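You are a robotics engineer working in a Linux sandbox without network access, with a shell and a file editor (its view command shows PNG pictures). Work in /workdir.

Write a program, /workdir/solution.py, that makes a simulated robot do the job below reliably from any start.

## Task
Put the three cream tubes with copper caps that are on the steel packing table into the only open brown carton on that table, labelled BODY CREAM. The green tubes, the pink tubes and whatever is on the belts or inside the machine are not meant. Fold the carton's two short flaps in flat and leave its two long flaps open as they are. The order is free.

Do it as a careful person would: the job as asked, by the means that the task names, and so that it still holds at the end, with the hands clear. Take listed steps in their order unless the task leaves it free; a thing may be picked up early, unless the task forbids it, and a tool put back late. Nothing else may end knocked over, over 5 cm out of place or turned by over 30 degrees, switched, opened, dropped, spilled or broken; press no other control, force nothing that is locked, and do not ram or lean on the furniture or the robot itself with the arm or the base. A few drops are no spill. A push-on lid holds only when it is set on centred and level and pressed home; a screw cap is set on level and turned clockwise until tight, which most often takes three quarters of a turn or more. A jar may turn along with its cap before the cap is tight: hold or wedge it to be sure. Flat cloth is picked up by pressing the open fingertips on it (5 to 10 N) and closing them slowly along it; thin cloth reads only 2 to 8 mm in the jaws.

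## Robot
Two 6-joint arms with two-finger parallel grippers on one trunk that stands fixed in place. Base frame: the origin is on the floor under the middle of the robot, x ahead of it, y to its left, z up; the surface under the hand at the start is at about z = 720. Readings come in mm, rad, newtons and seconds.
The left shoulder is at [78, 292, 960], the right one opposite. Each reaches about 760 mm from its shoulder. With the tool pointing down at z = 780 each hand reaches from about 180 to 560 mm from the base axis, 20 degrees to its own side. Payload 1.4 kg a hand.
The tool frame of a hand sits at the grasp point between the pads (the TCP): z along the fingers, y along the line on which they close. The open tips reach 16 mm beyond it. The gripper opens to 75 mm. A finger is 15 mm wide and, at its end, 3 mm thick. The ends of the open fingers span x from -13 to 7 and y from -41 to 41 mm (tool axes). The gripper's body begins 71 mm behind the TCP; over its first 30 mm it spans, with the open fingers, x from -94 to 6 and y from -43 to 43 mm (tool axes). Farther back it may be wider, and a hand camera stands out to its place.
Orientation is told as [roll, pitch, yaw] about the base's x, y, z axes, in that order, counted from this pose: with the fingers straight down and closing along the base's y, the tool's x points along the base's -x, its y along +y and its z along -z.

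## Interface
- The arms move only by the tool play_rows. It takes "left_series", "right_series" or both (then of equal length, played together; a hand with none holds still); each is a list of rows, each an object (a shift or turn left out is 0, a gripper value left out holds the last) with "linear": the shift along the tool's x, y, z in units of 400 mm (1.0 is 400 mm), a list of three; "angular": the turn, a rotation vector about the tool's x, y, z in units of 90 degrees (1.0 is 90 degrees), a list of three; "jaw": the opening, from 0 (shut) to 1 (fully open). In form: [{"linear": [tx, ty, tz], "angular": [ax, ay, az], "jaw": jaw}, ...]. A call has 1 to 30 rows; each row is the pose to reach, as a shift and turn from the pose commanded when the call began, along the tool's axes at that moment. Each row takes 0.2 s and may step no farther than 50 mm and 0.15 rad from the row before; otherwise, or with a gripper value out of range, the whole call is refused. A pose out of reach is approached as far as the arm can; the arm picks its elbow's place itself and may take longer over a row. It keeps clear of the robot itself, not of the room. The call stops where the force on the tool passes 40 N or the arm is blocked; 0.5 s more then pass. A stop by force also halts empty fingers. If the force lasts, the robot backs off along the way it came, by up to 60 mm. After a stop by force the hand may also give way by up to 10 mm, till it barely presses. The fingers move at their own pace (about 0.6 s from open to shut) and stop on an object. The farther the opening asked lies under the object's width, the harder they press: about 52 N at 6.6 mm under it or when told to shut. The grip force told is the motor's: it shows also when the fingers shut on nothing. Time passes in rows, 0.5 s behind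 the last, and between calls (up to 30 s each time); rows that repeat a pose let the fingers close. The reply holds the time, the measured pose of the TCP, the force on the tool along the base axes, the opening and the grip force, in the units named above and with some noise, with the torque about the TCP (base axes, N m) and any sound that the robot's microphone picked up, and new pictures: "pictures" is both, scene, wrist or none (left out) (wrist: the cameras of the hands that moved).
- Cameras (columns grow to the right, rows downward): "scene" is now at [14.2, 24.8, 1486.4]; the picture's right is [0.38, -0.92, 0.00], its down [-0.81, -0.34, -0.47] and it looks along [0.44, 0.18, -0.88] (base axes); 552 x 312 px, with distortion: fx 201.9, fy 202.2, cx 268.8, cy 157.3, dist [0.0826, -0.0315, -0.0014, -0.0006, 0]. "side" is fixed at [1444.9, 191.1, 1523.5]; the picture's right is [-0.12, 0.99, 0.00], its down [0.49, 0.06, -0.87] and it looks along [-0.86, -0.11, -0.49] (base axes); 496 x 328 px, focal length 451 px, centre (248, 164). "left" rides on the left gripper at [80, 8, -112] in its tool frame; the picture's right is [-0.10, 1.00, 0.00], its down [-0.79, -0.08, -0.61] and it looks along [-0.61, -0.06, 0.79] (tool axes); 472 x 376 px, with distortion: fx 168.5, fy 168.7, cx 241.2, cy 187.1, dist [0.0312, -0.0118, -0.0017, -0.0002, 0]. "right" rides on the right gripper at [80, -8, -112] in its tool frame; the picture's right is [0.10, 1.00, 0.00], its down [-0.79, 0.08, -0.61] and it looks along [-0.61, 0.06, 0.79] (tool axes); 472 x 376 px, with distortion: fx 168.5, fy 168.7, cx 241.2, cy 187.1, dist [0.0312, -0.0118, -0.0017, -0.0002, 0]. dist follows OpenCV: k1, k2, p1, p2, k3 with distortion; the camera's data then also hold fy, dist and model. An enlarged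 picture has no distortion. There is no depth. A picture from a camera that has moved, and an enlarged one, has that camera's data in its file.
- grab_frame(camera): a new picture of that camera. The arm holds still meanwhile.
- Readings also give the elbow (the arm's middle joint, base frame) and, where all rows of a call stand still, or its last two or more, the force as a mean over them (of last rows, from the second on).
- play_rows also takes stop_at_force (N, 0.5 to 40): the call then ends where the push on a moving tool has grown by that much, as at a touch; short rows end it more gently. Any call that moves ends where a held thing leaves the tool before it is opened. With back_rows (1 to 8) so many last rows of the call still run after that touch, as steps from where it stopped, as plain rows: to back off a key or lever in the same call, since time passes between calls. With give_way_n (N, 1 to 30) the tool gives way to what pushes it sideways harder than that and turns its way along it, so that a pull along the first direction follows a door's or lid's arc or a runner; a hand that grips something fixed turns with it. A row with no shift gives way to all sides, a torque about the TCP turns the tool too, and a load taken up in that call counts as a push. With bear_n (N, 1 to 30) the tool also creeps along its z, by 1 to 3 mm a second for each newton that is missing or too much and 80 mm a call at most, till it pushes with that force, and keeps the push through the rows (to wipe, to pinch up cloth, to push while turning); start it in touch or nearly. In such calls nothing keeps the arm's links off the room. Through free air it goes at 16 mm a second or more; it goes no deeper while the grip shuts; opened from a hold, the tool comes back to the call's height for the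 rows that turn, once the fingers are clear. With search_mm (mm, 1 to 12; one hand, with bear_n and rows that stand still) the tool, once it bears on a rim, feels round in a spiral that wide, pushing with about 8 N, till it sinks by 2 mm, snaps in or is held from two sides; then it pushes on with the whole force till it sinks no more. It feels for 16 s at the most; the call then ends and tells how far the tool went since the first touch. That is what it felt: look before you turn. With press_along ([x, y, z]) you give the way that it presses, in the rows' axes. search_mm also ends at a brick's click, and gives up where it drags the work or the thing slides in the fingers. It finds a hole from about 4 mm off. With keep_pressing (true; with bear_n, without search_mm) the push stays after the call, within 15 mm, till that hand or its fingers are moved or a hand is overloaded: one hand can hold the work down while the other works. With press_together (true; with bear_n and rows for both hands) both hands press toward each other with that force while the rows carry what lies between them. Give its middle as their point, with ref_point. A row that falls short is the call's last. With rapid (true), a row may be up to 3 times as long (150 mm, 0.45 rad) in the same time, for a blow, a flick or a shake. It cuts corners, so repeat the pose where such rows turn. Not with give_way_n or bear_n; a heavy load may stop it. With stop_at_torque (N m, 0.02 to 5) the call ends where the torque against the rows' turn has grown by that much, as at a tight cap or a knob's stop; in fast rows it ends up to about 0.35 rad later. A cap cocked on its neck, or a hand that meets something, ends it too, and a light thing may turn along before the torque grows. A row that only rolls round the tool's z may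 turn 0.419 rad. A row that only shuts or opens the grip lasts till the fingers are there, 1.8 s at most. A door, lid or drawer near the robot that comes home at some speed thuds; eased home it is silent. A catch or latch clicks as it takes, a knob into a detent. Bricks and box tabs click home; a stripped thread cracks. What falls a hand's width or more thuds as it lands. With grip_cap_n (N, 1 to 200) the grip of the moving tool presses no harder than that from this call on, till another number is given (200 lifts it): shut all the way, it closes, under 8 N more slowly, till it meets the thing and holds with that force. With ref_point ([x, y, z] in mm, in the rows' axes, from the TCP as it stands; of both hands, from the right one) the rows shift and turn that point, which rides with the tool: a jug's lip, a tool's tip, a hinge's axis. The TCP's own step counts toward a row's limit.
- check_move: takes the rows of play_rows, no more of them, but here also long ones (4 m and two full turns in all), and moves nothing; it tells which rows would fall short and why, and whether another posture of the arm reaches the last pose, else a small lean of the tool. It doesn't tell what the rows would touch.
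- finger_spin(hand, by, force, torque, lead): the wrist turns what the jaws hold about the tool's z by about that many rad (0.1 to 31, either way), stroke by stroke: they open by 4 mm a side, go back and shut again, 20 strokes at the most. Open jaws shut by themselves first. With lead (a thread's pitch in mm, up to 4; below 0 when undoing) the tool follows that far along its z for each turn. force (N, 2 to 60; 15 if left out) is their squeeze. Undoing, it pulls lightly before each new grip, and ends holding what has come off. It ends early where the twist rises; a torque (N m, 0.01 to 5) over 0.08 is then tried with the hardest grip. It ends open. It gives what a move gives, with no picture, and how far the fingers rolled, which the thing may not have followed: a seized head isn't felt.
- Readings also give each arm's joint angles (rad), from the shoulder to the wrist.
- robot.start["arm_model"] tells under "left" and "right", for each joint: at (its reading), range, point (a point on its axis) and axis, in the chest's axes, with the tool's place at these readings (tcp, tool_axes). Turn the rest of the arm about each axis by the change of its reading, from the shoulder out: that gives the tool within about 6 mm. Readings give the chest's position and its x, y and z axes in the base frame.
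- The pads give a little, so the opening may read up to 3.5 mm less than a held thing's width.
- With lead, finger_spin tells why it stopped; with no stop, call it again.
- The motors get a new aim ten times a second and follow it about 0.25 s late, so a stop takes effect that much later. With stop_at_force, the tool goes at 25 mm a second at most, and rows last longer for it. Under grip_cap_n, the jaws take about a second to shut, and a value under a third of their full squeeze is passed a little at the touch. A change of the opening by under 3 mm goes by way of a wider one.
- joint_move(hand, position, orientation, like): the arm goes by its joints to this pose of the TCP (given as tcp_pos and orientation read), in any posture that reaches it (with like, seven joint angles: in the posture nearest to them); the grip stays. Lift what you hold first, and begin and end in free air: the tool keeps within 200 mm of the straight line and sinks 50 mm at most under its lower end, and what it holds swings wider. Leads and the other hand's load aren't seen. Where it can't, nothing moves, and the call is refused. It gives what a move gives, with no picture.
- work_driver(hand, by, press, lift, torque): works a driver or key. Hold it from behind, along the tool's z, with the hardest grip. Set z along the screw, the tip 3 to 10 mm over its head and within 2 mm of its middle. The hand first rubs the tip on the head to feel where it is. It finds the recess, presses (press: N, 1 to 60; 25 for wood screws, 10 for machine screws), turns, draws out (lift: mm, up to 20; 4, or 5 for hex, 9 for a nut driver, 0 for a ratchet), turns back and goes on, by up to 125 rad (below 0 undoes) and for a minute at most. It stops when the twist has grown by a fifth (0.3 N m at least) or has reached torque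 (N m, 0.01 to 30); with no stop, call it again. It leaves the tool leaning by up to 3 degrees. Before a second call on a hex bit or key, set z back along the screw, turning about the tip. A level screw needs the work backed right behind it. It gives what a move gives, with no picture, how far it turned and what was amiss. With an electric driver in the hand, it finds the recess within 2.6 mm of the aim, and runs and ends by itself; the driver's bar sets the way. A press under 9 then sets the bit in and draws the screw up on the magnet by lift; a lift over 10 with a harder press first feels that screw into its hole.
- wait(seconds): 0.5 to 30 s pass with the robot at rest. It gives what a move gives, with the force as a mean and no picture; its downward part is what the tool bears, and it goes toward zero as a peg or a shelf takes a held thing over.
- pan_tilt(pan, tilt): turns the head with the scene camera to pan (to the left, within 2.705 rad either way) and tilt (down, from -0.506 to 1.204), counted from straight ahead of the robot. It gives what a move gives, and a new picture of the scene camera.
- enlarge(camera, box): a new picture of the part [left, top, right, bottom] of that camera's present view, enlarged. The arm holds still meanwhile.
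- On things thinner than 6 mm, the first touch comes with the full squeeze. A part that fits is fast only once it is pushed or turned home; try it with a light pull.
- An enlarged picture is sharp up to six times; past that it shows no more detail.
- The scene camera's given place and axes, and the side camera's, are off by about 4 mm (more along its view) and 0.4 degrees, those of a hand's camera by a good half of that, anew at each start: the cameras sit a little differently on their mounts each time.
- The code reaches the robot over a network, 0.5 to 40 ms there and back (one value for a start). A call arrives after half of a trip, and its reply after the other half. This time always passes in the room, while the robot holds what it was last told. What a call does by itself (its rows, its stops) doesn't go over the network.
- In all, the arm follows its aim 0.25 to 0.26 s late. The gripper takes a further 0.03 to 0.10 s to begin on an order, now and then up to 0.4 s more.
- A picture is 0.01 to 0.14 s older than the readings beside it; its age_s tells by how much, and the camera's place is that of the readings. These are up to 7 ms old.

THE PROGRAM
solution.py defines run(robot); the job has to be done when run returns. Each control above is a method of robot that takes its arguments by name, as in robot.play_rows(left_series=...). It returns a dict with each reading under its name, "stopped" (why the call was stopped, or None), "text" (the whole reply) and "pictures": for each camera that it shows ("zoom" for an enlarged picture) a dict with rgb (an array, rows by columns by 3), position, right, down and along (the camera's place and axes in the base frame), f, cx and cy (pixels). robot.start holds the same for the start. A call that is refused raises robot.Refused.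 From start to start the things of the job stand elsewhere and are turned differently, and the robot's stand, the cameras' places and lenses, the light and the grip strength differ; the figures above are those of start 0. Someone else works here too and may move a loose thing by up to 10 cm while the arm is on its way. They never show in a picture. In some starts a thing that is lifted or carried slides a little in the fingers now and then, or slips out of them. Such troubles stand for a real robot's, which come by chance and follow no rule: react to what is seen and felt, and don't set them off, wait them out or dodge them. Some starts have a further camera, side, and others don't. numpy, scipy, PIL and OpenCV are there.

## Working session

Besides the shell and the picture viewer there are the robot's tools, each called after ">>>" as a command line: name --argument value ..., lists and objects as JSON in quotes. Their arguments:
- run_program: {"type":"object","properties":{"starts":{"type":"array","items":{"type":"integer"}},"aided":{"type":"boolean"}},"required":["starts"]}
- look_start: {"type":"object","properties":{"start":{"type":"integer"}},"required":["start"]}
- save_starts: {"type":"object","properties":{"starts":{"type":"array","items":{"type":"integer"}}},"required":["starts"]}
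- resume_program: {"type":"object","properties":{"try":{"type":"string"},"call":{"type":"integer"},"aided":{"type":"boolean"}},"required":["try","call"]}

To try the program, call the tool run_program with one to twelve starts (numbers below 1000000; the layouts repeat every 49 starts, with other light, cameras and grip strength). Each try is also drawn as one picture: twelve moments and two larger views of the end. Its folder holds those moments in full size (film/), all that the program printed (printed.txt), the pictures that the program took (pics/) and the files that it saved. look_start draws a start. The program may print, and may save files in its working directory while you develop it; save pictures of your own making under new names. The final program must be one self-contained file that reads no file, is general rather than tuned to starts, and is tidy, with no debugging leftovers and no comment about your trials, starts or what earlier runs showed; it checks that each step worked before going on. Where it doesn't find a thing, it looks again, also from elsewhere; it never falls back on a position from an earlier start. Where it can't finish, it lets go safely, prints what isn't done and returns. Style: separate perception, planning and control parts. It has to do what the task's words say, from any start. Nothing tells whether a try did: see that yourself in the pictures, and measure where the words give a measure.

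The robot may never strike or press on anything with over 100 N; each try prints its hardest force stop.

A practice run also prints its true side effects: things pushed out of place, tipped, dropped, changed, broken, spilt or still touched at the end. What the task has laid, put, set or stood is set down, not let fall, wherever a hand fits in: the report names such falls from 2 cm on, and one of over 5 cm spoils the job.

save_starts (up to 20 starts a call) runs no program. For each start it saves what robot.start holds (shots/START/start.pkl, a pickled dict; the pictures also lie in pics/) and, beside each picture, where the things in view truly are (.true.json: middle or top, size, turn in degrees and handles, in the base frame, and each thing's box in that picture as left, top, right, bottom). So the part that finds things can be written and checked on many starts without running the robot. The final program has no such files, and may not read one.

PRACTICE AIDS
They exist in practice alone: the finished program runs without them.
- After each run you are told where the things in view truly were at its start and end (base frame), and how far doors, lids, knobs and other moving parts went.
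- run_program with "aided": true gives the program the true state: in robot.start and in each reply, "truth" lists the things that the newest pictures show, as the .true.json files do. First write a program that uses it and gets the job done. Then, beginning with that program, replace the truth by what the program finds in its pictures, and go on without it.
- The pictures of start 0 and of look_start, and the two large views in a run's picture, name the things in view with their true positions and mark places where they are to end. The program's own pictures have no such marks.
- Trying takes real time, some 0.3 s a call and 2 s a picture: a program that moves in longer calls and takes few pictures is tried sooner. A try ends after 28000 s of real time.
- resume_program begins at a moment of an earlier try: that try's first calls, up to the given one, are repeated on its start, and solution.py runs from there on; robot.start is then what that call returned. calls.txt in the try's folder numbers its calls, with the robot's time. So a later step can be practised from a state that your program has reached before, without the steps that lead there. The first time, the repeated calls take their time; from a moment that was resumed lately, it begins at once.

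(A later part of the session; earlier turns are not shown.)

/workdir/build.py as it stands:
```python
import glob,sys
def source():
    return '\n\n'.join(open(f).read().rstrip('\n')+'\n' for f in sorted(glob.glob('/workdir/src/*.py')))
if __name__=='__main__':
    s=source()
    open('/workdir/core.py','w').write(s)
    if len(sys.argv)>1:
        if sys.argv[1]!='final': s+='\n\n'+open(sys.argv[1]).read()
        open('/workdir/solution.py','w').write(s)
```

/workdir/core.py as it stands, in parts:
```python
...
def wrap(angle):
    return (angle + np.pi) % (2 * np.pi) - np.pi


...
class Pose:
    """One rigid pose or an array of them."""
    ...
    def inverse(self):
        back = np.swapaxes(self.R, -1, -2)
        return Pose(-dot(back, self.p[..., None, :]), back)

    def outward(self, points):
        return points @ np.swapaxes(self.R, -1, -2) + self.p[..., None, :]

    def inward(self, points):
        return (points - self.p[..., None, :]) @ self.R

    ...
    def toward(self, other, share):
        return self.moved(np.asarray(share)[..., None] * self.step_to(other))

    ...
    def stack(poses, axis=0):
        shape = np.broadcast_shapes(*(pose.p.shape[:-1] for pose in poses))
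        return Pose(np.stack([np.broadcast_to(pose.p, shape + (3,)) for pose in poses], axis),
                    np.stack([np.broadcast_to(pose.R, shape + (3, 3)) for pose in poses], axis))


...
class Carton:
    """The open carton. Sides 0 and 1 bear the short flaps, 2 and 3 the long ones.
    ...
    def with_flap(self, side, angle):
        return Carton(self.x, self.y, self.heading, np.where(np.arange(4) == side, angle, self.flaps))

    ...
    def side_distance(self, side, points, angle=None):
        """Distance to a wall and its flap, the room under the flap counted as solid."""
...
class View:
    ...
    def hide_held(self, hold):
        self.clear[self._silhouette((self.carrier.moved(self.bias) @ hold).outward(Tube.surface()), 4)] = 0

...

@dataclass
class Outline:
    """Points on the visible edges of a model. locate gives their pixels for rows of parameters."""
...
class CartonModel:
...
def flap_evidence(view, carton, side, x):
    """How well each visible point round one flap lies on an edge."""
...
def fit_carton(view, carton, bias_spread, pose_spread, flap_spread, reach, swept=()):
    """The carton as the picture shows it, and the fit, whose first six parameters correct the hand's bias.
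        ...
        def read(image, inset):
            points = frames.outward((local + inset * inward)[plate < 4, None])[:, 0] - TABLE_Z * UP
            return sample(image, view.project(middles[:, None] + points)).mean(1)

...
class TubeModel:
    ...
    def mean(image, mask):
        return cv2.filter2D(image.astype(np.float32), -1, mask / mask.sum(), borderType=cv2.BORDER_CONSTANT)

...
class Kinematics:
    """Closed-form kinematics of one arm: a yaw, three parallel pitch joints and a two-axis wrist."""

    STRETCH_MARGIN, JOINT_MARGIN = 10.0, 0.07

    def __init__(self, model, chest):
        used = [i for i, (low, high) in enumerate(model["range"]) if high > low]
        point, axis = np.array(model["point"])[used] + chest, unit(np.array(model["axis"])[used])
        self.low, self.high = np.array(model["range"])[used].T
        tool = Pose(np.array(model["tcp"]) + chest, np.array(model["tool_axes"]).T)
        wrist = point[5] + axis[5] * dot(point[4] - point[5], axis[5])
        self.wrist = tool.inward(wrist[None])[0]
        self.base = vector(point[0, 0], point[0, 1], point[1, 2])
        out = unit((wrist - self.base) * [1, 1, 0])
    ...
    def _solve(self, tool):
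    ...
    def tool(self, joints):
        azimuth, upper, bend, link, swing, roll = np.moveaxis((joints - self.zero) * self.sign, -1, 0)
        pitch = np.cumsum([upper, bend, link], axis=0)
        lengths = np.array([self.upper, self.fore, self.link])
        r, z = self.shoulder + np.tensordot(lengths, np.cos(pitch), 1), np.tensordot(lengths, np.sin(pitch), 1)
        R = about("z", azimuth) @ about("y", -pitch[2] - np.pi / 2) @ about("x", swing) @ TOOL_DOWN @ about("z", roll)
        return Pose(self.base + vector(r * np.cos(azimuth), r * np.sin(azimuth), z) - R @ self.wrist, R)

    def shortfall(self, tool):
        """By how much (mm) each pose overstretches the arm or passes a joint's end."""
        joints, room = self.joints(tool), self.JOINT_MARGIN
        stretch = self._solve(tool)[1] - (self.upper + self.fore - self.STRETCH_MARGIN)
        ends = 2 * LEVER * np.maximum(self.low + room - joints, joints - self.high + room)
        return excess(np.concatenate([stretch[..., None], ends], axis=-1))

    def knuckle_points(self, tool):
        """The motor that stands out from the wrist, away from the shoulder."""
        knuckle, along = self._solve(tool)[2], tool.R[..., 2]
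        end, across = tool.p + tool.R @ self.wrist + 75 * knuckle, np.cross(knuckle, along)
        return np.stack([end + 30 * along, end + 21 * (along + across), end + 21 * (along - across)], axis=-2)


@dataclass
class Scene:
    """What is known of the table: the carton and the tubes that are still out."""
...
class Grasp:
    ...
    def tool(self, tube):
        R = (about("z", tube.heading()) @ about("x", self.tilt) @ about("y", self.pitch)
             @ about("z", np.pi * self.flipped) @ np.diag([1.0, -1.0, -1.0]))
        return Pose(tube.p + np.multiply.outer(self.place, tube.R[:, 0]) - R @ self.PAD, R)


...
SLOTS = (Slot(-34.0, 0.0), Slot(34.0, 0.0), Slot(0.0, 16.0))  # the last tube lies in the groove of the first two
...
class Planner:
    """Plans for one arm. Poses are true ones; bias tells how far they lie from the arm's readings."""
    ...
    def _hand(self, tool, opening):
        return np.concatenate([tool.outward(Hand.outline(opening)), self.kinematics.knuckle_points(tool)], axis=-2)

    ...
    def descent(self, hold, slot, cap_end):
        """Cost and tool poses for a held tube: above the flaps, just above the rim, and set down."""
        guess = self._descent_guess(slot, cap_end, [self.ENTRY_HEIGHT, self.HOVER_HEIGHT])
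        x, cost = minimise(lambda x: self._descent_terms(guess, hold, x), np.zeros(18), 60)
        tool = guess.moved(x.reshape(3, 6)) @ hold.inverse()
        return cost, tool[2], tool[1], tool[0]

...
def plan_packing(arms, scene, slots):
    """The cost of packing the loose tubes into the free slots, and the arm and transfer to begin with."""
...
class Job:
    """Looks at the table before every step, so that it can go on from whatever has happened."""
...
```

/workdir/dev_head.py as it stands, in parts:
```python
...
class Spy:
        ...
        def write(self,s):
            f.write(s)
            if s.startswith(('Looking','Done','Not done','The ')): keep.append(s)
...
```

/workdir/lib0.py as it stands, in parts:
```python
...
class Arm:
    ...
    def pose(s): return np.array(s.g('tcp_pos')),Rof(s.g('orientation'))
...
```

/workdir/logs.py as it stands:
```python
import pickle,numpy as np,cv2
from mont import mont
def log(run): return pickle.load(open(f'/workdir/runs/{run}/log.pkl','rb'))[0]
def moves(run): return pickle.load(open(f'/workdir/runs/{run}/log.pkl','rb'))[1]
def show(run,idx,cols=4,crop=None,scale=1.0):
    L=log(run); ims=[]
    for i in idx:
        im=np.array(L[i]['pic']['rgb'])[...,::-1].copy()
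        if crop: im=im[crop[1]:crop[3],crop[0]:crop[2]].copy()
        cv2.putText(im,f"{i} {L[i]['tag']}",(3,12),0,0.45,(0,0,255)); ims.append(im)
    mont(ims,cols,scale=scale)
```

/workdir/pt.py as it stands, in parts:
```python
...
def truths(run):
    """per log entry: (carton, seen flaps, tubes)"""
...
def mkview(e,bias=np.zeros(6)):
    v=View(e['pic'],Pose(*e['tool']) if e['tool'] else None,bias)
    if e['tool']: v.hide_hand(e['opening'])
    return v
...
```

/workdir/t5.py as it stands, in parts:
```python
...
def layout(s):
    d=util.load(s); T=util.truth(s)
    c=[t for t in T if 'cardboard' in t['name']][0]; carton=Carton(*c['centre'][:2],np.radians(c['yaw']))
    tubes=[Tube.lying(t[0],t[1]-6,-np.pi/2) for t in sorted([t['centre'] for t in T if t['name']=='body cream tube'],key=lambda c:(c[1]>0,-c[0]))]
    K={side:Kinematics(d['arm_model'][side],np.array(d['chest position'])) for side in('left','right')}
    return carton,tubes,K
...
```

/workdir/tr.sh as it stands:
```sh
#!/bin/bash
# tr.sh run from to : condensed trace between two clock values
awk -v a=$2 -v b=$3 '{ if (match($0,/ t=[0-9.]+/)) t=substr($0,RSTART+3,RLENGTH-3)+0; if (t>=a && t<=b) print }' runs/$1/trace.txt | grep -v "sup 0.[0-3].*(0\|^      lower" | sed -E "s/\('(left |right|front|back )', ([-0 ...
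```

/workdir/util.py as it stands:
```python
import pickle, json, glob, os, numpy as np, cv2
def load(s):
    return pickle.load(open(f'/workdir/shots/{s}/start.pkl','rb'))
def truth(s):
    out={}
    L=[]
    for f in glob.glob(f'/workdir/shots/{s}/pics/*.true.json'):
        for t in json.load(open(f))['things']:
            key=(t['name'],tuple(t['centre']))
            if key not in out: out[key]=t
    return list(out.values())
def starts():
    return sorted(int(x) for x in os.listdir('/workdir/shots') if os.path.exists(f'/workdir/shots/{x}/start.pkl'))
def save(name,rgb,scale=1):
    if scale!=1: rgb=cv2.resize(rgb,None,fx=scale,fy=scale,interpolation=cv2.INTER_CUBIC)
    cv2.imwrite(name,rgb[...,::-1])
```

View /workdir/v/a.png

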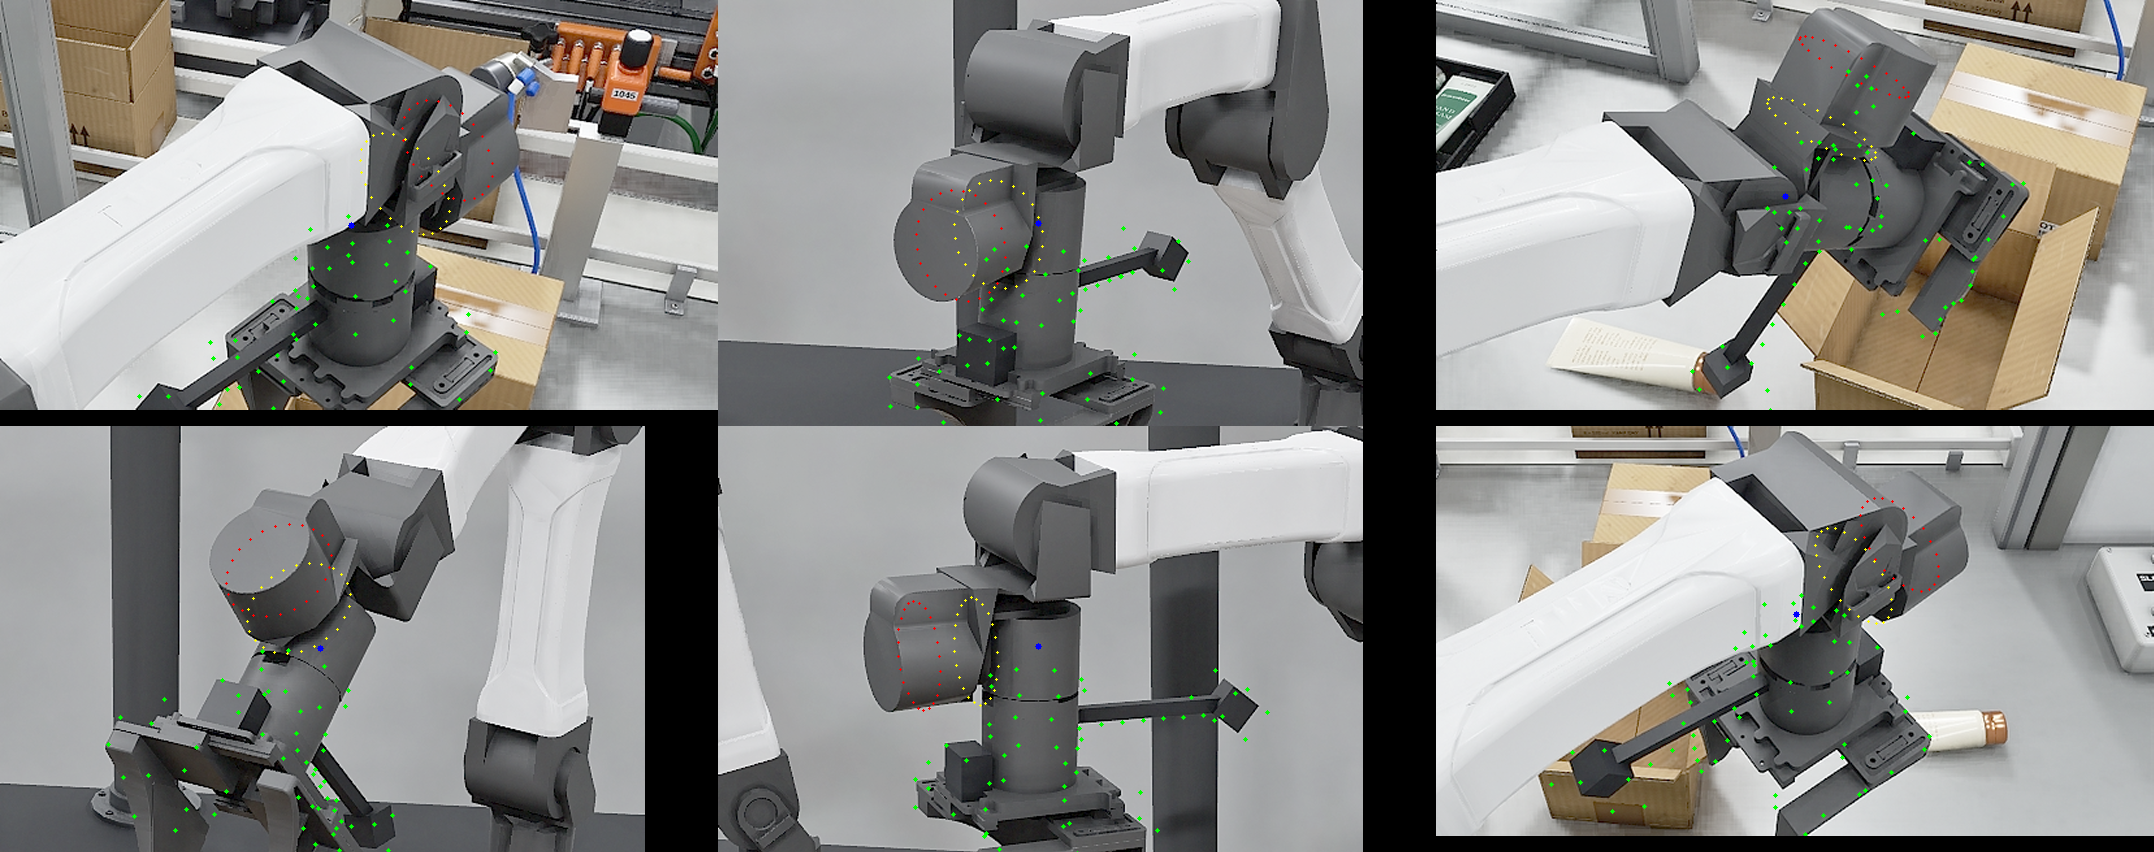

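```bash
cd /workdir && cat t5.py t6.py; python3 - <<'E'
import re
p='/workdir/src/30_planning.py'; s=open(p).read()
old=s[s.index("    def knuckle_points"):s.index("@dataclass\nclass Scene")]
new='''    def knuckle_points(self, tool):
        """The lower rim of the motor that stands out from the wrist, away from the shoulder."""
        knuckle, along = self._solve(tool)[2], tool.R[..., 2]
        frame = Pose(tool.p + tool.R @ self.wrist, np.stack([knuckle, along, np.cross(knuckle, along)], axis=-1))
        return frame.outward(self.KNUCKLE)


'''
s=s.replace(old,new).replace('''    STRETCH_MARGIN, JOINT_MARGIN = 10.0, 0.07
''','''    STRETCH_MARGIN, JOINT_MARGIN = 10.0, 0.07
    KNUCKLE = np.array([(94, 30, 0), (94, 21, 21), (94, 21, -21), (94, 0, 30), (94, 0, -30), (65, 30, 0)], float)
''')
open(p,'w').write(s)
E
cp core.py core_old.py; python3 build.py
```

```text
from core import *
import util,sys,time
def layout(s):
    d=util.load(s); T=util.truth(s)
    c=[t for t in T if 'cardboard' in t['name']][0]; carton=Carton(*c['centre'][:2],np.radians(c['yaw']))
    tubes=[Tube.lying(t[0],t[1]-6,-np.pi/2) for t in sorted([t['centre'] for t in T if t['name']=='body cream tube'],key=lambda c:(c[1]>0,-c[0]))]
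    K={side:Kinematics(d['arm_model'][side],np.array(d['chest position'])) for side in('left','right')}
    return carton,tubes,K
def sw(P,side,target):
    w=P.swing(side,target)
    tool,so,_=P.flap_contact(side,w.way,w.angles,w.orientations,w.offset); hp=P._hand(tool,0)
    return w.cost,f"c={w.cost:.0f} off={w.offset:.0f} so={np.degrees(so).max():.0f} tilt={np.degrees(np.arccos(-tool.R[[0,-1],2,2])).round()} clr={[round(P.carton.side_distance(k,hp).min()) for k in range(4) if k!=side]} short={P.kinematics.shortfall(tool).max():.0f}"
if __name__=='__main__':
  for s in [0,6,8,10,15,19,20,23,24,40,45,48]:
    carton,tubes,K=layout(s); t0=time.time()
    for side in(0,1):
        best=min(sw(Planner(K[a],np.zeros(6),Scene(carton.with_flap(1-side,np.pi/2) if side else carton,[],[])),side,np.pi/2)+(a,) for a in K)
        if best[0]>22: print(s,side,best[2],best[1])
  print(time.time()-t0)
from t5 import *
for s in util.starts():
    carton,tubes,K=layout(s)
    near=int(np.argmin([carton.flap_frame(k,0.).p[0] for k in (0,1)])); out=[]
    for a0 in ((-35,-90) if s in(0,6,7,12,13,15,16,24,26,29,37,45,48) else (-35,)):
        c=carton.with_flap(near,np.radians(a0))
        best=min(sw(Planner(K[a],np.zeros(6),Scene(c,[])),near,np.pi/2)+(a,) for a in K)
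        if best[0]>15: print(s,a0,c.flap_frame(near,0.).p.round(),best[2],best[1])
```

```bash
cd /workdir && cat > t7.py <<'E'
from t5 import *
class A:
    def __init__(s,K,side): s.kinematics=K; s.side=side
    def planner(s,scene): return Planner(s.kinematics,np.zeros(6),scene)
def clear(P,plan):
    tool=plan.grasp.tool(plan.tube); hold=tool.inverse()@plan.tube
    c,h,e,r=P.descent(hold,plan.slot,plan.cap_end)
    path=Pose.stack([r.toward(e,t) for t in np.linspace(0,1,8)]); H=P._hand(path,53.)
    d=np.array([P.carton.side_distance(k,H).min(0) for k in range(4)]); n=len(Kinematics.KNUCKLE)
    rest=P.carton.pose.inward((r@hold).p[None])[0]
    return f"hand {d[:,:-n].min(1).round().astype(int)} knuckle {d[:,-n:].min(1).round().astype(int)} rest {rest.round()} short {P.kinematics.shortfall(path).max():.0f}"
ss=[int(a) for a in sys.argv[1:]] or util.starts()
for s in ss:
    carton,tubes,K=layout(s); arms=[A(K[a],a) for a in K]; scene=Scene(carton,tubes); slots=list(SLOTS); t0=time.time()
    print('start',s,carton.pose.p[:2],round(np.degrees(carton.heading)))
    while slots:
        cost,arm,plan=plan_packing(arms,scene,slots); again=False
        for side in (0,1):
            if cost>Job.EASY and scene.carton.flaps[side]>Job.SPREAD+0.3:
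                roomier=Scene(scene.carton.with_flap(side,Job.SPREAD),scene.loose)
                c2=plan_packing(arms,roomier,slots)[0]
                if c2<0.7*cost: print('  spread',side,round(cost),round(c2)); scene=roomier; again=True; break
        if again: continue
        print(f"  {arm.side} total {cost:.0f} cost {plan.cost:.0f} flip {plan.grasp.flipped} lane {plan.slot.lane}",clear(arm.planner(scene),plan),flush=True)
        scene.loose.remove(plan.tube); slots.remove(plan.slot)
E
cp core.py core_bg.py; sed -e 's/from t5 import \*/from t5bg import */' t7.py > t7bg.py; sed -e 's/from core import/from core_bg import/' t5.py > t5bg.py
OMP_NUM_THREADS=1 OPENBLAS_NUM_THREADS=1 nohup python3 t7bg.py 0 6 7 12 13 15 16 24 26 29 37 45 48 40 > t7.out 2>&1 &
cat > f1.py <<'E'
from pt import *
import glob,sys,os
np.set_printoptions(precision=1,suppress=True,linewidth=200)
# flap sweeps against the truth
def entries(run):
    for i,(e,c,seen,tubes) in enumerate(truths(run)):
        if c and ('aim_at_carton' in e['tag'] or '_measure_carton' in e['tag']) and e['carton']: yield i,e,c,seen
if __name__=='__main__':
  out=[]
  for run in sorted(os.path.basename(d) for d in glob.glob('runs/015_*')):
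    for i,e,c,seen in entries(run):
        hand=e['side'] is not None
        v=mkview(e,e['bias'] if hand else np.zeros(6))
        if e['hold']: v.hide_held(Pose(*e['hold']))
        k=Carton(*e['carton'][:3],c.flaps)
        if abs(wrap(k.heading-c.heading))>1.5: k=Carton(k.x,k.y,k.heading,c.flaps[[1,0,3,2]]); seen=seen[[1,0,3,2]]
        f,fit=fit_carton(v,k,Job.FIRST_LOOK if hand else np.zeros(6),0.3 if hand else 6.,0.03,36 if hand else 16)
        bias=np.r_[fit.x[:6],np.zeros(7)]; angles=np.radians(np.arange(-111,171,3))
        for side in range(4):
            E=[flap_evidence(v,f.with_flap(side,a),side,bias) for a in angles]
            out.append(dict(run=run,i=i,hand=hand,side=side,true=np.degrees(k.flaps[side]),seen=seen[side],sum=np.array([x.sum() for x in E]),n=np.array([len(x) for x in E]),pres=flap_evidence(v,f,side,bias),sup=fit.support,tag=e['tag']))
    print(run,len(out),flush=True)
  pickle.dump(out,open('f1.pkl','wb'))
E
OMP_NUM_THREADS=1 OPENBLAS_NUM_THREADS=1 timeout 570 python3 f1.py
```

```text
015_start0 120
015_start12 284
015_start26 456
015_start45 576
```

```bash
cd /workdir && sed -i "s/^    print(run,len(out),flush=True)/    print(run,len(out),flush=True); pickle.dump(out,open('f1.pkl','wb'))/" f1.py && OMP_NUM_THREADS=1 OPENBLAS_NUM_THREADS=1 nohup python3 f1.py > f1.out 2>&1 &
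cd /workdir; cat t7.out; ./tr.sh 015_start48 0 900 170 | grep -v "^ #.* tube\|TRUE\|^ #.*carton" | head -130
```

```text
start 0 [506.  96.] 175
  spread 0 194 65
  right total 65 cost 47 flip False lane -34.0 hand [ 1 79 22  7] knuckle [104 144 151  46] rest [ 3. -9. 34.] short 0
  left total 18 cost 3 flip False lane 34.0 hand [15 23  8 22] knuckle [171   9  57  84] rest [ 0. 19. 21.] short 0
  right total 15 cost 15 flip False lane 0.0 hand [ 8 71 10 21] knuckle [109 134 142  56] rest [ 1.  3. 42.] short 0
start 6 [531.  -6.] 7
  spread 1 239 44
  right total 44 cost 31 flip False lane -34.0 hand [64  2 23  6] knuckle [ 98 103  63 122] rest [-4. -8. 33.] short 0
  right total 14 cost 12 flip False lane 34.0 hand [46  8  7 22] knuckle [ 60 131  65 115] rest [ 0. 20. 27.] short 0
  left total 2 cost 2 flip False lane 0.0 hand [48  9  9 22] knuckle [ 75 123 124  56] rest [-0.  1. 33.] short 0
start 7 [538.  25.] 66
  spread 1 215 48
  right total 48 cost 22 flip False lane -34.0 hand [55  0  6  7] knuckle [ 95 107 111  83] rest [ -4. -21.  32.] short 0
  left total 26 cost 13 flip False lane 34.0 hand [27 10  8 22] knuckle [ 92  79 128  23] rest [ 2. -0. 18.] short 0
  right total 13 cost 13 flip False lane 0.0 hand [83  1 16 16] knuckle [144 116 144  67] rest [-1.  0. 45.] short 0
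start 12 [409. 136.] -104
  spread 0 215 48
  right total 48 cost 16 flip False lane -34.0 hand [ 4 65 22  6] knuckle [102 101  65 124] rest [ 3. -9. 32.] short 0
  right total 32 cost 13 flip False lane 34.0 hand [ 8 48  6 18] knuckle [132  63  68 114] rest [ 0. 17. 27.] short 0
  left total 19 cost 19 flip True lane 0.0 hand [ 9  9 15 16] knuckle [ 82 104  16 145] rest [ 2. -0. 37.] short 0
start 13 [401. 175.] 85
  spread 0 109 68
  left total 68 cost 22 flip True lane 34.0 hand [ 8  9  8 21] knuckle [114  53 137   9] rest [ 1. 13. 27.] short 0
  left total 46 cost 3 flip False lane -34.0 hand [20 23 22  9] knuckle [123  49 128  21] rest [ -0. -19.  20.] short 0
  right total 43 cost 43 flip False lane 0.0 hand [82 -5  9 21] knuckle [137 119 138  90] rest [ 1. -1. 51.] short 0
 travel left t=2.7 p=[ 200.5 519.2 1020.4] lag=[-0.5 0.8 -0.4] o=74.9 
 travel right t=7.8 p=[ 200.3 -518.6 1019.8] lag=[-0.3 -1.4 0.2] o=74.7 
SURVEY carton [529.6 43.1] 8.7 flaps [-34.9 -32.4 -36.5 -35.5] loose [[575, 303], [521, -257], [660, -256]] filled 0 (4.6s)
PLAN total 313 flaps [-34.9 -32.4] right cost 194 tube [ 660.2 -255.9] flip False place 45 pitch 19 tilt 18 Slot(lane=-34, lift=0.0) end 1 (26.8s)
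PLAN total 375 flaps [-80. -32.4] right cost 155 tube [ 521.1 -257.3] flip False place 44 pitch 23 tilt -9 Slot(lane=-34, lift=0.0) end 1 (33.2s)
PLAN total 82 flaps [-34.9 -80. ] right cost 44 tube [ 521.1 -257.3] flip False place 44 pitch 28 tilt -3 Slot(lane=34, lift=0.0) end 1 (49.0s)
SWINGPLAN side 1 to -80 left cost 0 (1.7s)
 swing left t=42.8 p=[ 199.7 520.7 1020.6] lag=[ 0.3 -0.7 -0.6] o=0.0 
 travel left t=48.6 p=[428.7 29.7 946.2] lag=[-1.4 0.1 -3.8] o=0.0 
 swing left t=50.8 p=[426.1 31.1 899.6] lag=[-0.7 -2.6 2.1] o=0.0 
 swing left t=53.2 p=[396.1 25.8 869.7] lag=[-1.4 -2. 5.4] o=0.0 
 swing left t=54.7 p=[391.5 26. 860.1] lag=[-1.1 -2. 4.7] o=0.0 
 swing left t=56.1 p=[390. 26.9 854.7] lag=[-1.2 -2.7 4. ] o=0.0 
 withdraw left t=58.1 p=[392.7 24.7 906.6] lag=[ 0.7 -1.1 6.8] o=0.0 
 travel left t=63.9 p=[ 199.4 527.7 1010.9] lag=[-0.2 1.9 3. ] o=0.0 
SURVEY carton [529.8 43. ] 8.8 flaps [-34.2 -79.9 -36.7 -35.6] loose [[575, 303], [521, -257], [660, -256]] filled 0 (5.9s)
PLAN total 82 flaps [-34.2 -79.9] right cost 44 tube [ 521. -257.4] flip False place 44 pitch 28 tilt -3 Slot(lane=34, lift=0.0) end 1 (44.6s)
PLAN total 82 flaps [-80. -79.9] right cost 44 tube [ 521. -257.4] flip False place 44 pitch 28 tilt -3 Slot(lane=34, lift=0.0) end 1 (35.1s)
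 travel right t=100.8 p=[ 523.5 -330.8 834.2] lag=[ 0.4 2.6 -3.1] o=60.0 
 pick right t=102.7 p=[ 524.5 -316.1 782.8] lag=[-2.5 1.6 -7. ] o=60.0 
 pick right t=104.6 p=[ 521.5 -305.3 740.1] lag=[-3.1 1.7 -8.1] o=60.0 
 pick right t=105.6 p=[ 521.4 -305.3 739.4] lag=[-3. 1.7 -7.4] o=39.8 
 withdraw right t=107.5 p=[ 519.6 -327.5 824.5] lag=[ 3.5 -0.8 6.6] o=0.2 
Looking again: the tube slipped out of the right hand
 travel right t=108.6 p=[ 520.6 -327.4 829.3] lag=[0. 0. 0.] o=0.2 stopped in row 1 (right hand): the held thing left the tool; the commanded pose is now the measured one
Looking again: the right arm stopped: stopped in row 1 (right hand): the held thing left the tool; the commanded pose is now the measured one
 travel right t=115.0 p=[ 209.2 -520. 1018.2] lag=[-3.8 2.5 4.3] o=0.2 
SURVEY carton [529.9 43. ] 8.8 flaps [-33.7 -80. -36.7 -35.7] loose [[575, 303], [522, -271], [660, -256]] filled 0 (4.4s)
PLAN total 71 flaps [-33.7 -80. ] right cost 33 tube [ 522.4 -271. ] flip False place 43 pitch 14 tilt -10 Slot(lane=34, lift=0.0) end 1 (38.8s)
PLAN total 82 flaps [-80. -80.] right cost 44 tube [ 522.4 -271. ] flip False place 44 pitch 28 tilt -3 Slot(lane=34, lift=0.0) end 1 (33.6s)
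 travel right t=151.9 p=[ 540.8 -327.6 836.4] lag=[-0.7 2.4 -3.3] o=59.4 
 pick right t=153.9 p=[ 537. -320.7 782.5] lag=[-2.3 1.1 -5.3] o=59.4 
 pick right t=155.9 p=[ 533.1 -315.2 744. ] lag=[-5. 0.3 -9.8] o=59.3 
 settle_on right t=156.6 p=[ 532.9 -315.6 743.5] lag=[ -7.4 0. -13.8] o=59.3 
 pick right t=158.1 p=[ 533.7 -315.1 742.2] lag=[ -8.2 -0.5 -12.5] o=40.2 
 withdraw right t=160.2 p=[ 539.9 -322.8 820.5] lag=[0. 0. 0.] o=0.1 stopped in row 7 (right hand): the held thing left the tool; the commanded pose is now the measured o
Looking again: the tube slipped out of the right hand
 travel right t=167.3 p=[ 206.4 -517.9 1017. ] lag=[-1.3 0.6 3.3] o=0.1 
SURVEY carton [529.9 43.1] 8.8 flaps [-33.4 -80.1 -36.7 -35.7] loose [[575, 303], [519, -272], [660, -256]] filled 0 (4.7s)
PLAN total 71 flaps [-33.4 -80.1] right cost 33 tube [ 518.7 -271.6] flip False place 43 pitch 14 tilt -10 Slot(lane=34, lift=0.0) end 1 (31.4s)
PLAN total 82 flaps [-80. -80.1] right cost 44 tube [ 518.7 -271.6] flip False place 44 pitch 28 tilt -3 Slot(lane=34, lift=0.0) end 1 (38.0s)
 travel right t=204.1 p=[ 536.6 -328.4 836.6] lag=[ 0.1 2.7 -3.4] o=59.3 
 pick right t=206.5 p=[ 532.6 -322.3 783.8] lag=[-1.5 2.1 -6.6] o=59.3 
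 pick right t=208.6 p=[ 528.7 -315.2 743.9] lag=[ -3.3 0.8 -10.9] o=59.2 
 settle_on right t=209.3 p=[ 528.9 -315.4 743.7] lag=[ -5.2 -0.2 -14.1] o=59.2 
 pick right t=210.8 p=[ 530.8 -315.4 741.8] lag=[ -7.1 -0.2 -12.2] o=40.4 
 withdraw right t=212.7 p=[ 534.6 -323.5 821.5] lag=[ 1.3 -2.5 11.7] o=40.4 
 #20 held d=[-1.3 -1.7 1.4 0.1 0.3 -2.3] tip [44.3 0.5 -9.2] sup 0.98/31 
 descent cost 46 rest [-2.7 12.1 30.2] 
 travel right t=218.6 p=[462.7 52.3 935.9] lag=[2.3 2. 1.1] o=40.4 
 #21 held d=[ 1.2 -0.2 -0. 0.2 0.3 -0.6] tip [43.1 0.3 -8.7] sup 0.88/36 
 descent cost 54 rest [-2.8 11.5 30.6] 
 place right t=221.6 p=[478.3 68.1 867.9] lag=[2.7 4.3 0.7] o=40.4 
 #22 held d=[ 0.6 -0.4 -1.6 0.4 0.1 0.1] tip [41.9 -0.3 -9.9] sup 0.90/37 
 descent cost 69 rest [-3.1 9.1 31.4] 
 lowered: tube at [523.4 52.5 743.6] 
 let_go right t=231.1 p=[479.3 43.8 752. ] lag=[4. 2.7 0.2] o=51.2 
 withdraw right t=234.1 p=[478.7 58.6 926.8] lag=[ 1.1 -0.5 9. ] o=51.2 
 filling 0.28 
 travel right t=241.2 p=[ 196.9 -524.5 1015.7] lag=[-1.9 1.8 1.4] o=51.2 
SURVEY carton [530.1 43.1] 8.8 flaps [-34. -89.1 -36.5 -35.4] loose [[575, 303], [660, -256]] filled 1 (4.9s)
PLAN total 26 flaps [-34. -89.1] left cost 6 tube [575.4 302.7] flip False place 26 pitch -3 tilt 5 Slot(lane=-34, lift=0.0) end 1 (12.7s)
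 travel left t=264.0 p=[571.4 283.1 837.2] lag=[ 0.4 -5.4 -4.1] o=60.3 
 pick left t=266.0 p=[576.2 280.9 780.3] lag=[-1.9 -5.1 -4.2] o=60.3 
 pick left t=268.0 p=[574.7 272.7 737.8] lag=[-0.3 -3.4 -3.8] o=60.3 
 pick left t=269.5 p=[575.1 272.2 737.7] lag=[-0.7 -2.9 -3.7] o=41.4 
 withdraw left t=272.1 p=[569.6 277.2 819.3] lag=[0. 0. 0.] o=0.0 stopped in row 7 (left hand): the held thing left the tool; the commanded pose is now the measured one [
Looking again: the tube slipped out of the left hand
 travel left t=277.4 p=[ 197.4 525.7 1012.3] lag=[-2. 0.6 3.6] o=0.0 
SURVEY carton [530.6 43.1] 8.8 flaps [-33.7 -91.5 -36.6 -35.6] loose [[569, 302], [660, -256]] filled 1 (3.6s)
PLAN total 27 flaps [-33.7 -91.5] left cost 6 tube [568.7 302.2] flip False place 28 pitch -4 tilt 4 Slot(lane=-34, lift=0.0) end 1 (9.0s)
 travel left t=295.1 p=[567. 280. 841.] lag=[-1. -3.8 -7.7] o=60.1 
 pick left t=297.0 p=[570.5 276.4 784.3] lag=[-2.4 -2.3 -8. ] o=60.1 
 pick left t=298.9 p=[569.2 271.6 738.4] lag=[-1.9 -1.4 -7.9] o=60.1 
 pick left t=300.3 p=[569.3 271.4 736.7] lag=[-2. -1.2 -6.2] o=41.9 
 withdraw left t=302.2 p=[560.9 274.9 819.1] lag=[ 5.5 0.8 14.2] o=41.9 
 #32 held d=[ 0.4 -2.1 -1. 0.6 -2.2 -1. ] tip [ 31.8 -1.9 -15.1] sup 0.83/40 
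 descent cost 10 rest [ -0.5 -20.6 26.5] 
 travel left t=307.6 p=[491.4 25.8 922.5] lag=[ 1.8 -4.7 6.8] o=41.4 
 #33 held d=[0.8 0.2 0.2 0.6 2.6 4.6] tip [ 30.8 -1.6 -14.9] sup 0.89/38 
 descent cost 9 rest [ -0.9 -22.2 26. ] 
 place left t=310.2 p=[502. 26.3 863.8] lag=[ 0.7 -0.8 -0.8] o=41.4 
 #34 held d=[ 0.7 0.2 0. -0.5 0.3 0. ] tip [ 30.1 -1.4 -14.9] sup 0.84/35 
 descent cost 9 rest [ -0.5 -21.9 25.8] 
 lowered: tube at [534.4 20. 769.7] 
 let_go left t=317.9 p=[505.7 14.5 773.4] lag=[ -0.3 2.8 -10.1] o=52.3 
 withdraw left t=320.6 p=[497.1 21.2 919.4] lag=[-0.9 -3.3 10.8] o=52.3 
 filling 0.53 
 travel left t=326.6 p=[ 204.3 528.8 1011.2] lag=[-2.3 -2.5 1.1] o=52.3 
SURVEY carton [530.8 43.3] 8.8 flaps [-33.4 -92. -36.6 -35.7] loose [[660, -256]] filled 2 (3.0s)
PLAN total 24 flaps [-33.4 -92. ] right cost 24 tube [ 660.4 -255.8] flip False place 42 pitch 19 tilt 18 Slot(lane=0, lift=16.0) end 1 (4.1s)
 travel right t=340.3 p=[ 647. -324.5 833. ] lag=[ 0.4 7.1 -1.4] o=60.5 
 pick right t=342.2 p=[ 656.2 -310.9 778.9] lag=[-1. 3.3 -2.8] o=60.5 
 pick right t=344.1 p=[ 660. -304. 747.7] lag=[ -0.4 6.2 -11.4] o=60.6 
 settle_on right t=344.9 p=[ 660. -303.7 747.2] lag=[ 0.3 8.8 -18.2] o=60.6 
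 pick right t=346.3 p=[ 667.6 -301.5 745.7] lag=[ -7.3 6.6 -16.7] o=39.6 
 withdraw right t=348.2 p=[ 638.2 -319. 806.8] lag=[ 8.4 1.6 24.8] o=39.6 
 #40 held d=[-2.7 -6. 3.1 5. -1.5 -4.2] tip [45.7 4.2 -5.6] sup 0.95/35 
 descent cost 2 rest [-0.3 -1.2 34.2] (1.1s)
 travel right t=354.1 p=[479.8 17.4 930.5] lag=[2.1 3.7 4.4] o=39.5 
 #41 held d=[ 1.1 -1.1 -0.3 4.1 -1.2 -0.7] tip [44.7 2.6 -5.9] sup 0.79/41 
 descent cost 1 rest [-0.5 -0.9 33.7] 
 place right t=356.5 p=[478.4 25.4 868.8] lag=[3.7 4.3 3. ] o=39.5 
 #42 held d=[-0.5 -0.5 -0.1 -2.1 1.6 0.8] tip [44.8 2.5 -6.2] sup 0.93/39 
 descent cost 5 rest [ 0.5 -9.2 32.7] 
 lowered: tube at [539. 36.9 771. ] 
 let_go right t=364.9 p=[490.4 31.1 781.4] lag=[-2.6 -0.9 -6. ] o=50.5 
 withdraw right t=367.7 p=[478.7 -3.7 924.3] lag=[-0.3 3.2 13.7] o=50.5 
 filling 0.50 
 travel right t=374.6 p=[ 198.1 -523.7 1013.2] lag=[-1.3 2.7 3.1] o=50.5 
SURVEY carton [531. 43.1] 8.8 flaps [-33.1 -92.1 -36.7 -36.8] loose [] filled 3 (5.0s)
SWINGPLAN side 0 to 90 left cost 93 (3.7s)
SWINGPLAN side 1 to 90 left cost 18 (4.7s)
SWINGPLAN side 1 to 90 left cost 18 (3.9s)
 swing left t=392.8 p=[ 201.2 520.8 1018.8] lag=[-1.2 -0.8 1.2] o=0.0 
 travel left t=400.5 p=[328.3 11.3 831.4] lag=[-0.5 0.4 -2.8] o=0.0 
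 swing left t=403.7 p=[360.2 15.3 809.8] lag=[ 0.2 0.6 -4.5] o=0.0 
 swing left t=407.9 p=[388.5 22.5 873.8] lag=[ 2.4 -2. 6.1] o=0.0 
 swing left t=410.3 p=[432.9 27.1 898.3] lag=[ 1.9 0.1 -2.4] o=0.0 
 swing left t=413.7 p=[474.8 32.7 874.6] lag=[ 0.8 0.7 -3.2] o=0.0 
 swing left t=415.0 p=[480. 33.1 866.6] lag=[ 0.1 1. -3.9] o=0.0 
 swing left t=416.6 p=[485.6 33.5 853.9] lag=[-0.3 1.4 -5. ] o=0.0 
 swing left t=417.7 p=[486.4 34. 847.5] lag=[-0.2 1.1 -4.7] o=0.0 
 withdraw left t=419.5 p=[482.8 35.4 894.5] lag=[ 0.9 -0.7 9.9] o=0.0 
 travel left t=426.0 p=[ 199.8 519. 1011.7] lag=[-0.7 -0.6 3.2] o=0.0 
SURVEY carton [530.6 42.9] 8.8 flaps [-33.5 88.9 -36.6 -36.6] loose [] filled 3 (2.8s)
SWINGPLAN side 0 to 90 left cost 95 (1.9s)
SWINGPLAN side 0 to 90 left cost 95 (1.6s)
 swing left t=433.7 p=[ 200.4 520.7 1017.3] lag=[-0.4 -0.7 2.7] o=0.0 
 travel left t=439.3 p=[657.6 116.1 926.1] lag=[ 1.9 -3.6 -2.6] o=0.0 
```

```bash
cd /workdir && sleep 500; cat f1.out; tail -n +26 t7.out
```

```text
015_start0 120
015_start12 284
015_start26 456
start 15 [496. 160.] 29
  spread 1 156 42
  left total 42 cost 22 flip True lane 34.0 hand [ 9  8  9 21] knuckle [ 30 155 126  23] rest [-1. 13. 27.] short 0
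  left total 20 cost 3 flip False lane -34.0 hand [24 15 22  8] knuckle [ 25 160 114  36] rest [  0. -20.  20.] short 0
  right total 17 cost 17 flip False lane 0.0 hand [85  2 16 15] knuckle [143 124  90 135] rest [-1. -0. 44.] short 0
start 16 [529.  83.] 88
  spread 0 236 150
  spread 1 150 78
  right total 78 cost 56 flip False lane 34.0 hand [71  2 -5 34] knuckle [131 120 133  80] rest [-7. 26. 50.] short 0
  left total 22 cost 5 flip False lane -34.0 hand [26  9 20  9] knuckle [152  49 123  20] rest [  0. -18.  21.] short 0
  right total 17 cost 17 flip False lane 0.0 hand [70  8  8 21] knuckle [117 111 138  65] rest [-2. -2. 43.] short 0
```

```bash
cd /workdir && sleep 420; cat f1.out; cat > f2.py <<'E'
import pickle,numpy as np
np.set_printoptions(precision=2,suppress=True,linewidth=200)
D=pickle.load(open('f1.pkl','rb')); A=np.arange(-111,171,3)
for hand in (True,False):
    S=[d for d in D if d['hand']==hand]
    print('hand',hand,len(S))
    for d in S:
        sc=d['sum']-0.45*d['n']; p=d['pres']; b=np.argmax(sc); ps=(p-0.45).sum()
        if abs(A[b]-d['true'])>12 and sc[b]>ps+1.5:
            print(d['run'],d['i'],d['side'],'true',round(d['true']),d['seen'],'pres n',len(p),'mean %.2f'%(p.mean() if len(p) else 0),'score %.1f'%ps,'best',A[b],'%.1f'%sc[b],'n',d['n'][b],'mean %.2f'%(d['sum'][b]/max(d['n'][b],1)),'sup %.2f'%d['sup'])
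    M=np.array([d['pres'].mean() for d in S if len(d['pres'])>8]); print('mean pct',np.percentile(M,[1,5,10,25,50,75]))
    M=np.array([(d['pres']-.45).sum() for d in S if len(d['pres'])>8]); print('score pct',np.percentile(M,[1,5,10,25,50,75]))
E
python3 f2.py
```

```text
015_start0 120
015_start12 284
015_start26 456
015_start45 576
015_start48 724
015_start6 856
hand True 660
015_start0 14 1 true -81 True pres n 18 mean 0.76 score 5.6 best 150 7.4 n 32 mean 0.68 sup 0.88
015_start0 15 1 true -92 True pres n 16 mean 0.76 score 5.0 best 156 7.7 n 32 mean 0.69 sup 0.88
015_start0 21 0 true -35 True pres n 0 mean 0.00 score 0.0 best 156 1.7 n 9 mean 0.64 sup 0.89
015_start0 23 0 true -35 True pres n 19 mean 0.66 score 4.0 best 147 6.7 n 29 mean 0.68 sup 0.85
015_start0 23 1 true -92 True pres n 12 mean 0.64 score 2.3 best -6 6.6 n 32 mean 0.66 sup 0.85
015_start0 30 1 true -92 True pres n 18 mean 0.83 score 6.8 best 147 8.7 n 32 mean 0.72 sup 0.87
015_start0 31 0 true -35 True pres n 14 mean 0.65 score 2.8 best 153 5.5 n 28 mean 0.65 sup 0.86
015_start0 31 1 true -92 True pres n 14 mean 0.79 score 4.8 best 153 7.6 n 32 mean 0.69 sup 0.86
015_start0 42 0 true -8 True pres n 32 mean 0.45 score -0.1 best -30 8.7 n 32 mean 0.72 sup 0.61
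015_start0 43 0 true -8 True pres n 32 mean 0.53 score 2.5 best -36 9.7 n 32 mean 0.75 sup 0.76
015_start0 44 0 true -8 True pres n 26 mean 0.40 score -1.3 best 21 7.8 n 31 mean 0.70 sup 0.63
015_start0 45 0 true -8 True pres n 18 mean 0.58 score 2.4 best 72 7.3 n 30 mean 0.69 sup 0.74
015_start0 46 0 true -8 True pres n 17 mean 0.61 score 2.7 best 78 7.7 n 29 mean 0.71 sup 0.72
015_start0 47 0 true -8 True pres n 16 mean 0.52 score 1.1 best 87 8.0 n 29 mean 0.73 sup 0.72
015_start0 48 0 true -8 True pres n 15 mean 0.54 score 1.4 best 93 8.4 n 29 mean 0.74 sup 0.71
015_start12 21 1 true -78 True pres n 18 mean 0.75 score 5.5 best 153 7.1 n 32 mean 0.67 sup 0.84
015_start12 22 1 true -89 True pres n 17 mean 0.74 score 4.9 best 159 7.2 n 32 mean 0.68 sup 0.84
015_start12 30 0 true -47 True pres n 19 mean 0.81 score 6.9 best 0 8.7 n 32 mean 0.72 sup 0.91
015_start12 38 0 true -47 True pres n 10 mean 0.71 score 2.6 best 144 4.2 n 14 mean 0.75 sup 0.83
015_start12 38 1 true -89 True pres n 18 mean 0.72 score 4.8 best 159 7.8 n 32 mean 0.69 sup 0.83
015_start12 51 2 true -35 True pres n 7 mean 0.60 score 1.1 best 93 3.9 n 27 mean 0.59 sup 0.87
015_start26 15 1 true -84 True pres n 0 mean 0.00 score 0.0 best 162 2.5 n 6 mean 0.87 sup 0.90
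015_start26 22 1 true -84 True pres n 19 mean 0.77 score 6.2 best 156 7.7 n 32 mean 0.69 sup 0.88
015_start26 35 1 true -84 True pres n 18 mean 0.82 score 6.6 best 159 8.5 n 32 mean 0.72 sup 0.90
015_start26 36 0 true -35 True pres n 9 mean 0.69 score 2.2 best 165 4.2 n 13 mean 0.77 sup 0.86
015_start26 36 1 true -84 True pres n 16 mean 0.72 score 4.4 best 162 7.0 n 32 mean 0.67 sup 0.86
015_start26 41 0 true 20 True pres n 27 mean 0.38 score -1.8 best 168 2.7 n 29 mean 0.54 sup 0.68
015_start45 13 0 true -35 True pres n 0 mean 0.00 score 0.0 best 156 1.9 n 9 mean 0.66 sup 0.91
015_start45 14 1 true -79 True pres n 18 mean 0.78 score 6.0 best 162 7.6 n 32 mean 0.69 sup 0.91
015_start45 15 1 true -79 True pres n 18 mean 0.78 score 6.0 best 162 8.1 n 32 mean 0.70 sup 0.88
015_start45 23 1 true -79 True pres n 18 mean 0.81 score 6.5 best -3 8.1 n 32 mean 0.70 sup 0.89
015_start45 29 1 true -79 True pres n 18 mean 0.79 score 6.2 best 159 8.0 n 32 mean 0.70 sup 0.90
015_start45 30 1 true -79 True pres n 18 mean 0.81 score 6.5 best 153 8.4 n 32 mean 0.71 sup 0.89
015_start45 31 1 true -79 True pres n 16 mean 0.79 score 5.4 best 159 8.6 n 32 mean 0.72 sup 0.89
015_start45 42 3 true -35 True pres n 10 mean 0.31 score -1.4 best -48 1.1 n 10 mean 0.56 sup 0.48
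015_start45 43 0 true -8 True pres n 32 mean 0.28 score -5.3 best -33 11.6 n 32 mean 0.81 sup 0.55
015_start48 22 1 true -80 True pres n 17 mean 0.77 score 5.4 best 147 7.4 n 32 mean 0.68 sup 0.86
015_start48 23 1 true -92 True pres n 14 mean 0.72 score 3.8 best 156 6.6 n 32 mean 0.66 sup 0.88
015_start48 33 0 true -35 True pres n 0 mean 0.00 score 0.0 best 51 2.5 n 8 mean 0.76 sup 0.87
015_start48 33 1 true -92 True pres n 15 mean 0.75 score 4.5 best 168 8.0 n 32 mean 0.70 sup 0.87
015_start48 34 1 true -92 True pres n 16 mean 0.72 score 4.4 best 168 8.6 n 32 mean 0.72 sup 0.89
015_start48 35 1 true -92 True pres n 16 mean 0.72 score 4.4 best 168 8.4 n 32 mean 0.71 sup 0.84
015_start48 41 1 true -92 True pres n 17 mean 0.80 score 6.0 best 147 7.9 n 32 mean 0.70 sup 0.86
015_start48 43 1 true -92 True pres n 16 mean 0.78 score 5.3 best 150 7.8 n 32 mean 0.69 sup 0.89
015_start48 49 0 true -35 True pres n 13 mean 0.69 score 3.1 best 150 6.3 n 28 mean 0.67 sup 0.79
015_start48 50 0 true -35 True pres n 12 mean 0.74 score 3.5 best 162 5.5 n 26 mean 0.66 sup 0.89
015_start48 51 0 true -35 True pres n 12 mean 0.76 score 3.7 best 162 5.2 n 25 mean 0.66 sup 0.90
015_start48 56 3 true -36 True pres n 0 mean 0.00 score 0.0 best 168 2.6 n 11 mean 0.69 sup 0.86
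015_start48 57 0 true -8 True pres n 24 mean 0.26 score -4.5 best -36 8.6 n 26 mean 0.78 sup 0.67
015_start48 57 3 true -36 True pres n 0 mean 0.00 score 0.0 best 168 3.0 n 9 mean 0.78 sup 0.67
015_start6 13 1 true -84 True pres n 17 mean 0.66 score 3.5 best 159 6.1 n 32 mean 0.64 sup 0.86
015_start6 15 1 true -84 True pres n 17 mean 0.66 score 3.5 best 159 5.9 n 32 mean 0.63 sup 0.86
015_start6 21 1 true -84 True pres n 19 mean 0.63 score 3.5 best 159 6.4 n 32 mean 0.65 sup 0.86
015_start6 22 1 true -84 True pres n 18 mean 0.67 score 4.0 best 153 6.6 n 32 mean 0.66 sup 0.88
015_start6 23 1 true -88 True pres n 15 mean 0.62 score 2.6 best 159 6.6 n 32 mean 0.66 sup 0.89
015_start6 29 0 true -35 True pres n 0 mean 0.00 score 0.0 best 138 2.1 n 6 mean 0.79 sup 0.89
015_start6 29 1 true -88 True pres n 18 mean 0.76 score 5.6 best 162 7.9 n 32 mean 0.70 sup 0.89
015_start6 30 1 true -88 True pres n 18 mean 0.80 score 6.3 best 156 8.4 n 32 mean 0.71 sup 0.90
015_start6 31 1 true -88 True pres n 16 mean 0.76 score 4.9 best 159 8.3 n 32 mean 0.71 sup 0.88
015_start6 44 0 true -8 True pres n 18 mean 0.41 score -0.8 best -36 6.0 n 19 mean 0.77 sup 0.71
mean pct [0.4  0.64 0.68 0.75 0.79 0.83]
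score pct [-0.87  2.61  3.4   4.75  6.63  8.54]
hand False 196
mean pct [0.72 0.72 0.74 0.81 0.86 0.87]
score pct [ 8.57  8.78  9.17 11.55 12.96 13.55]
```

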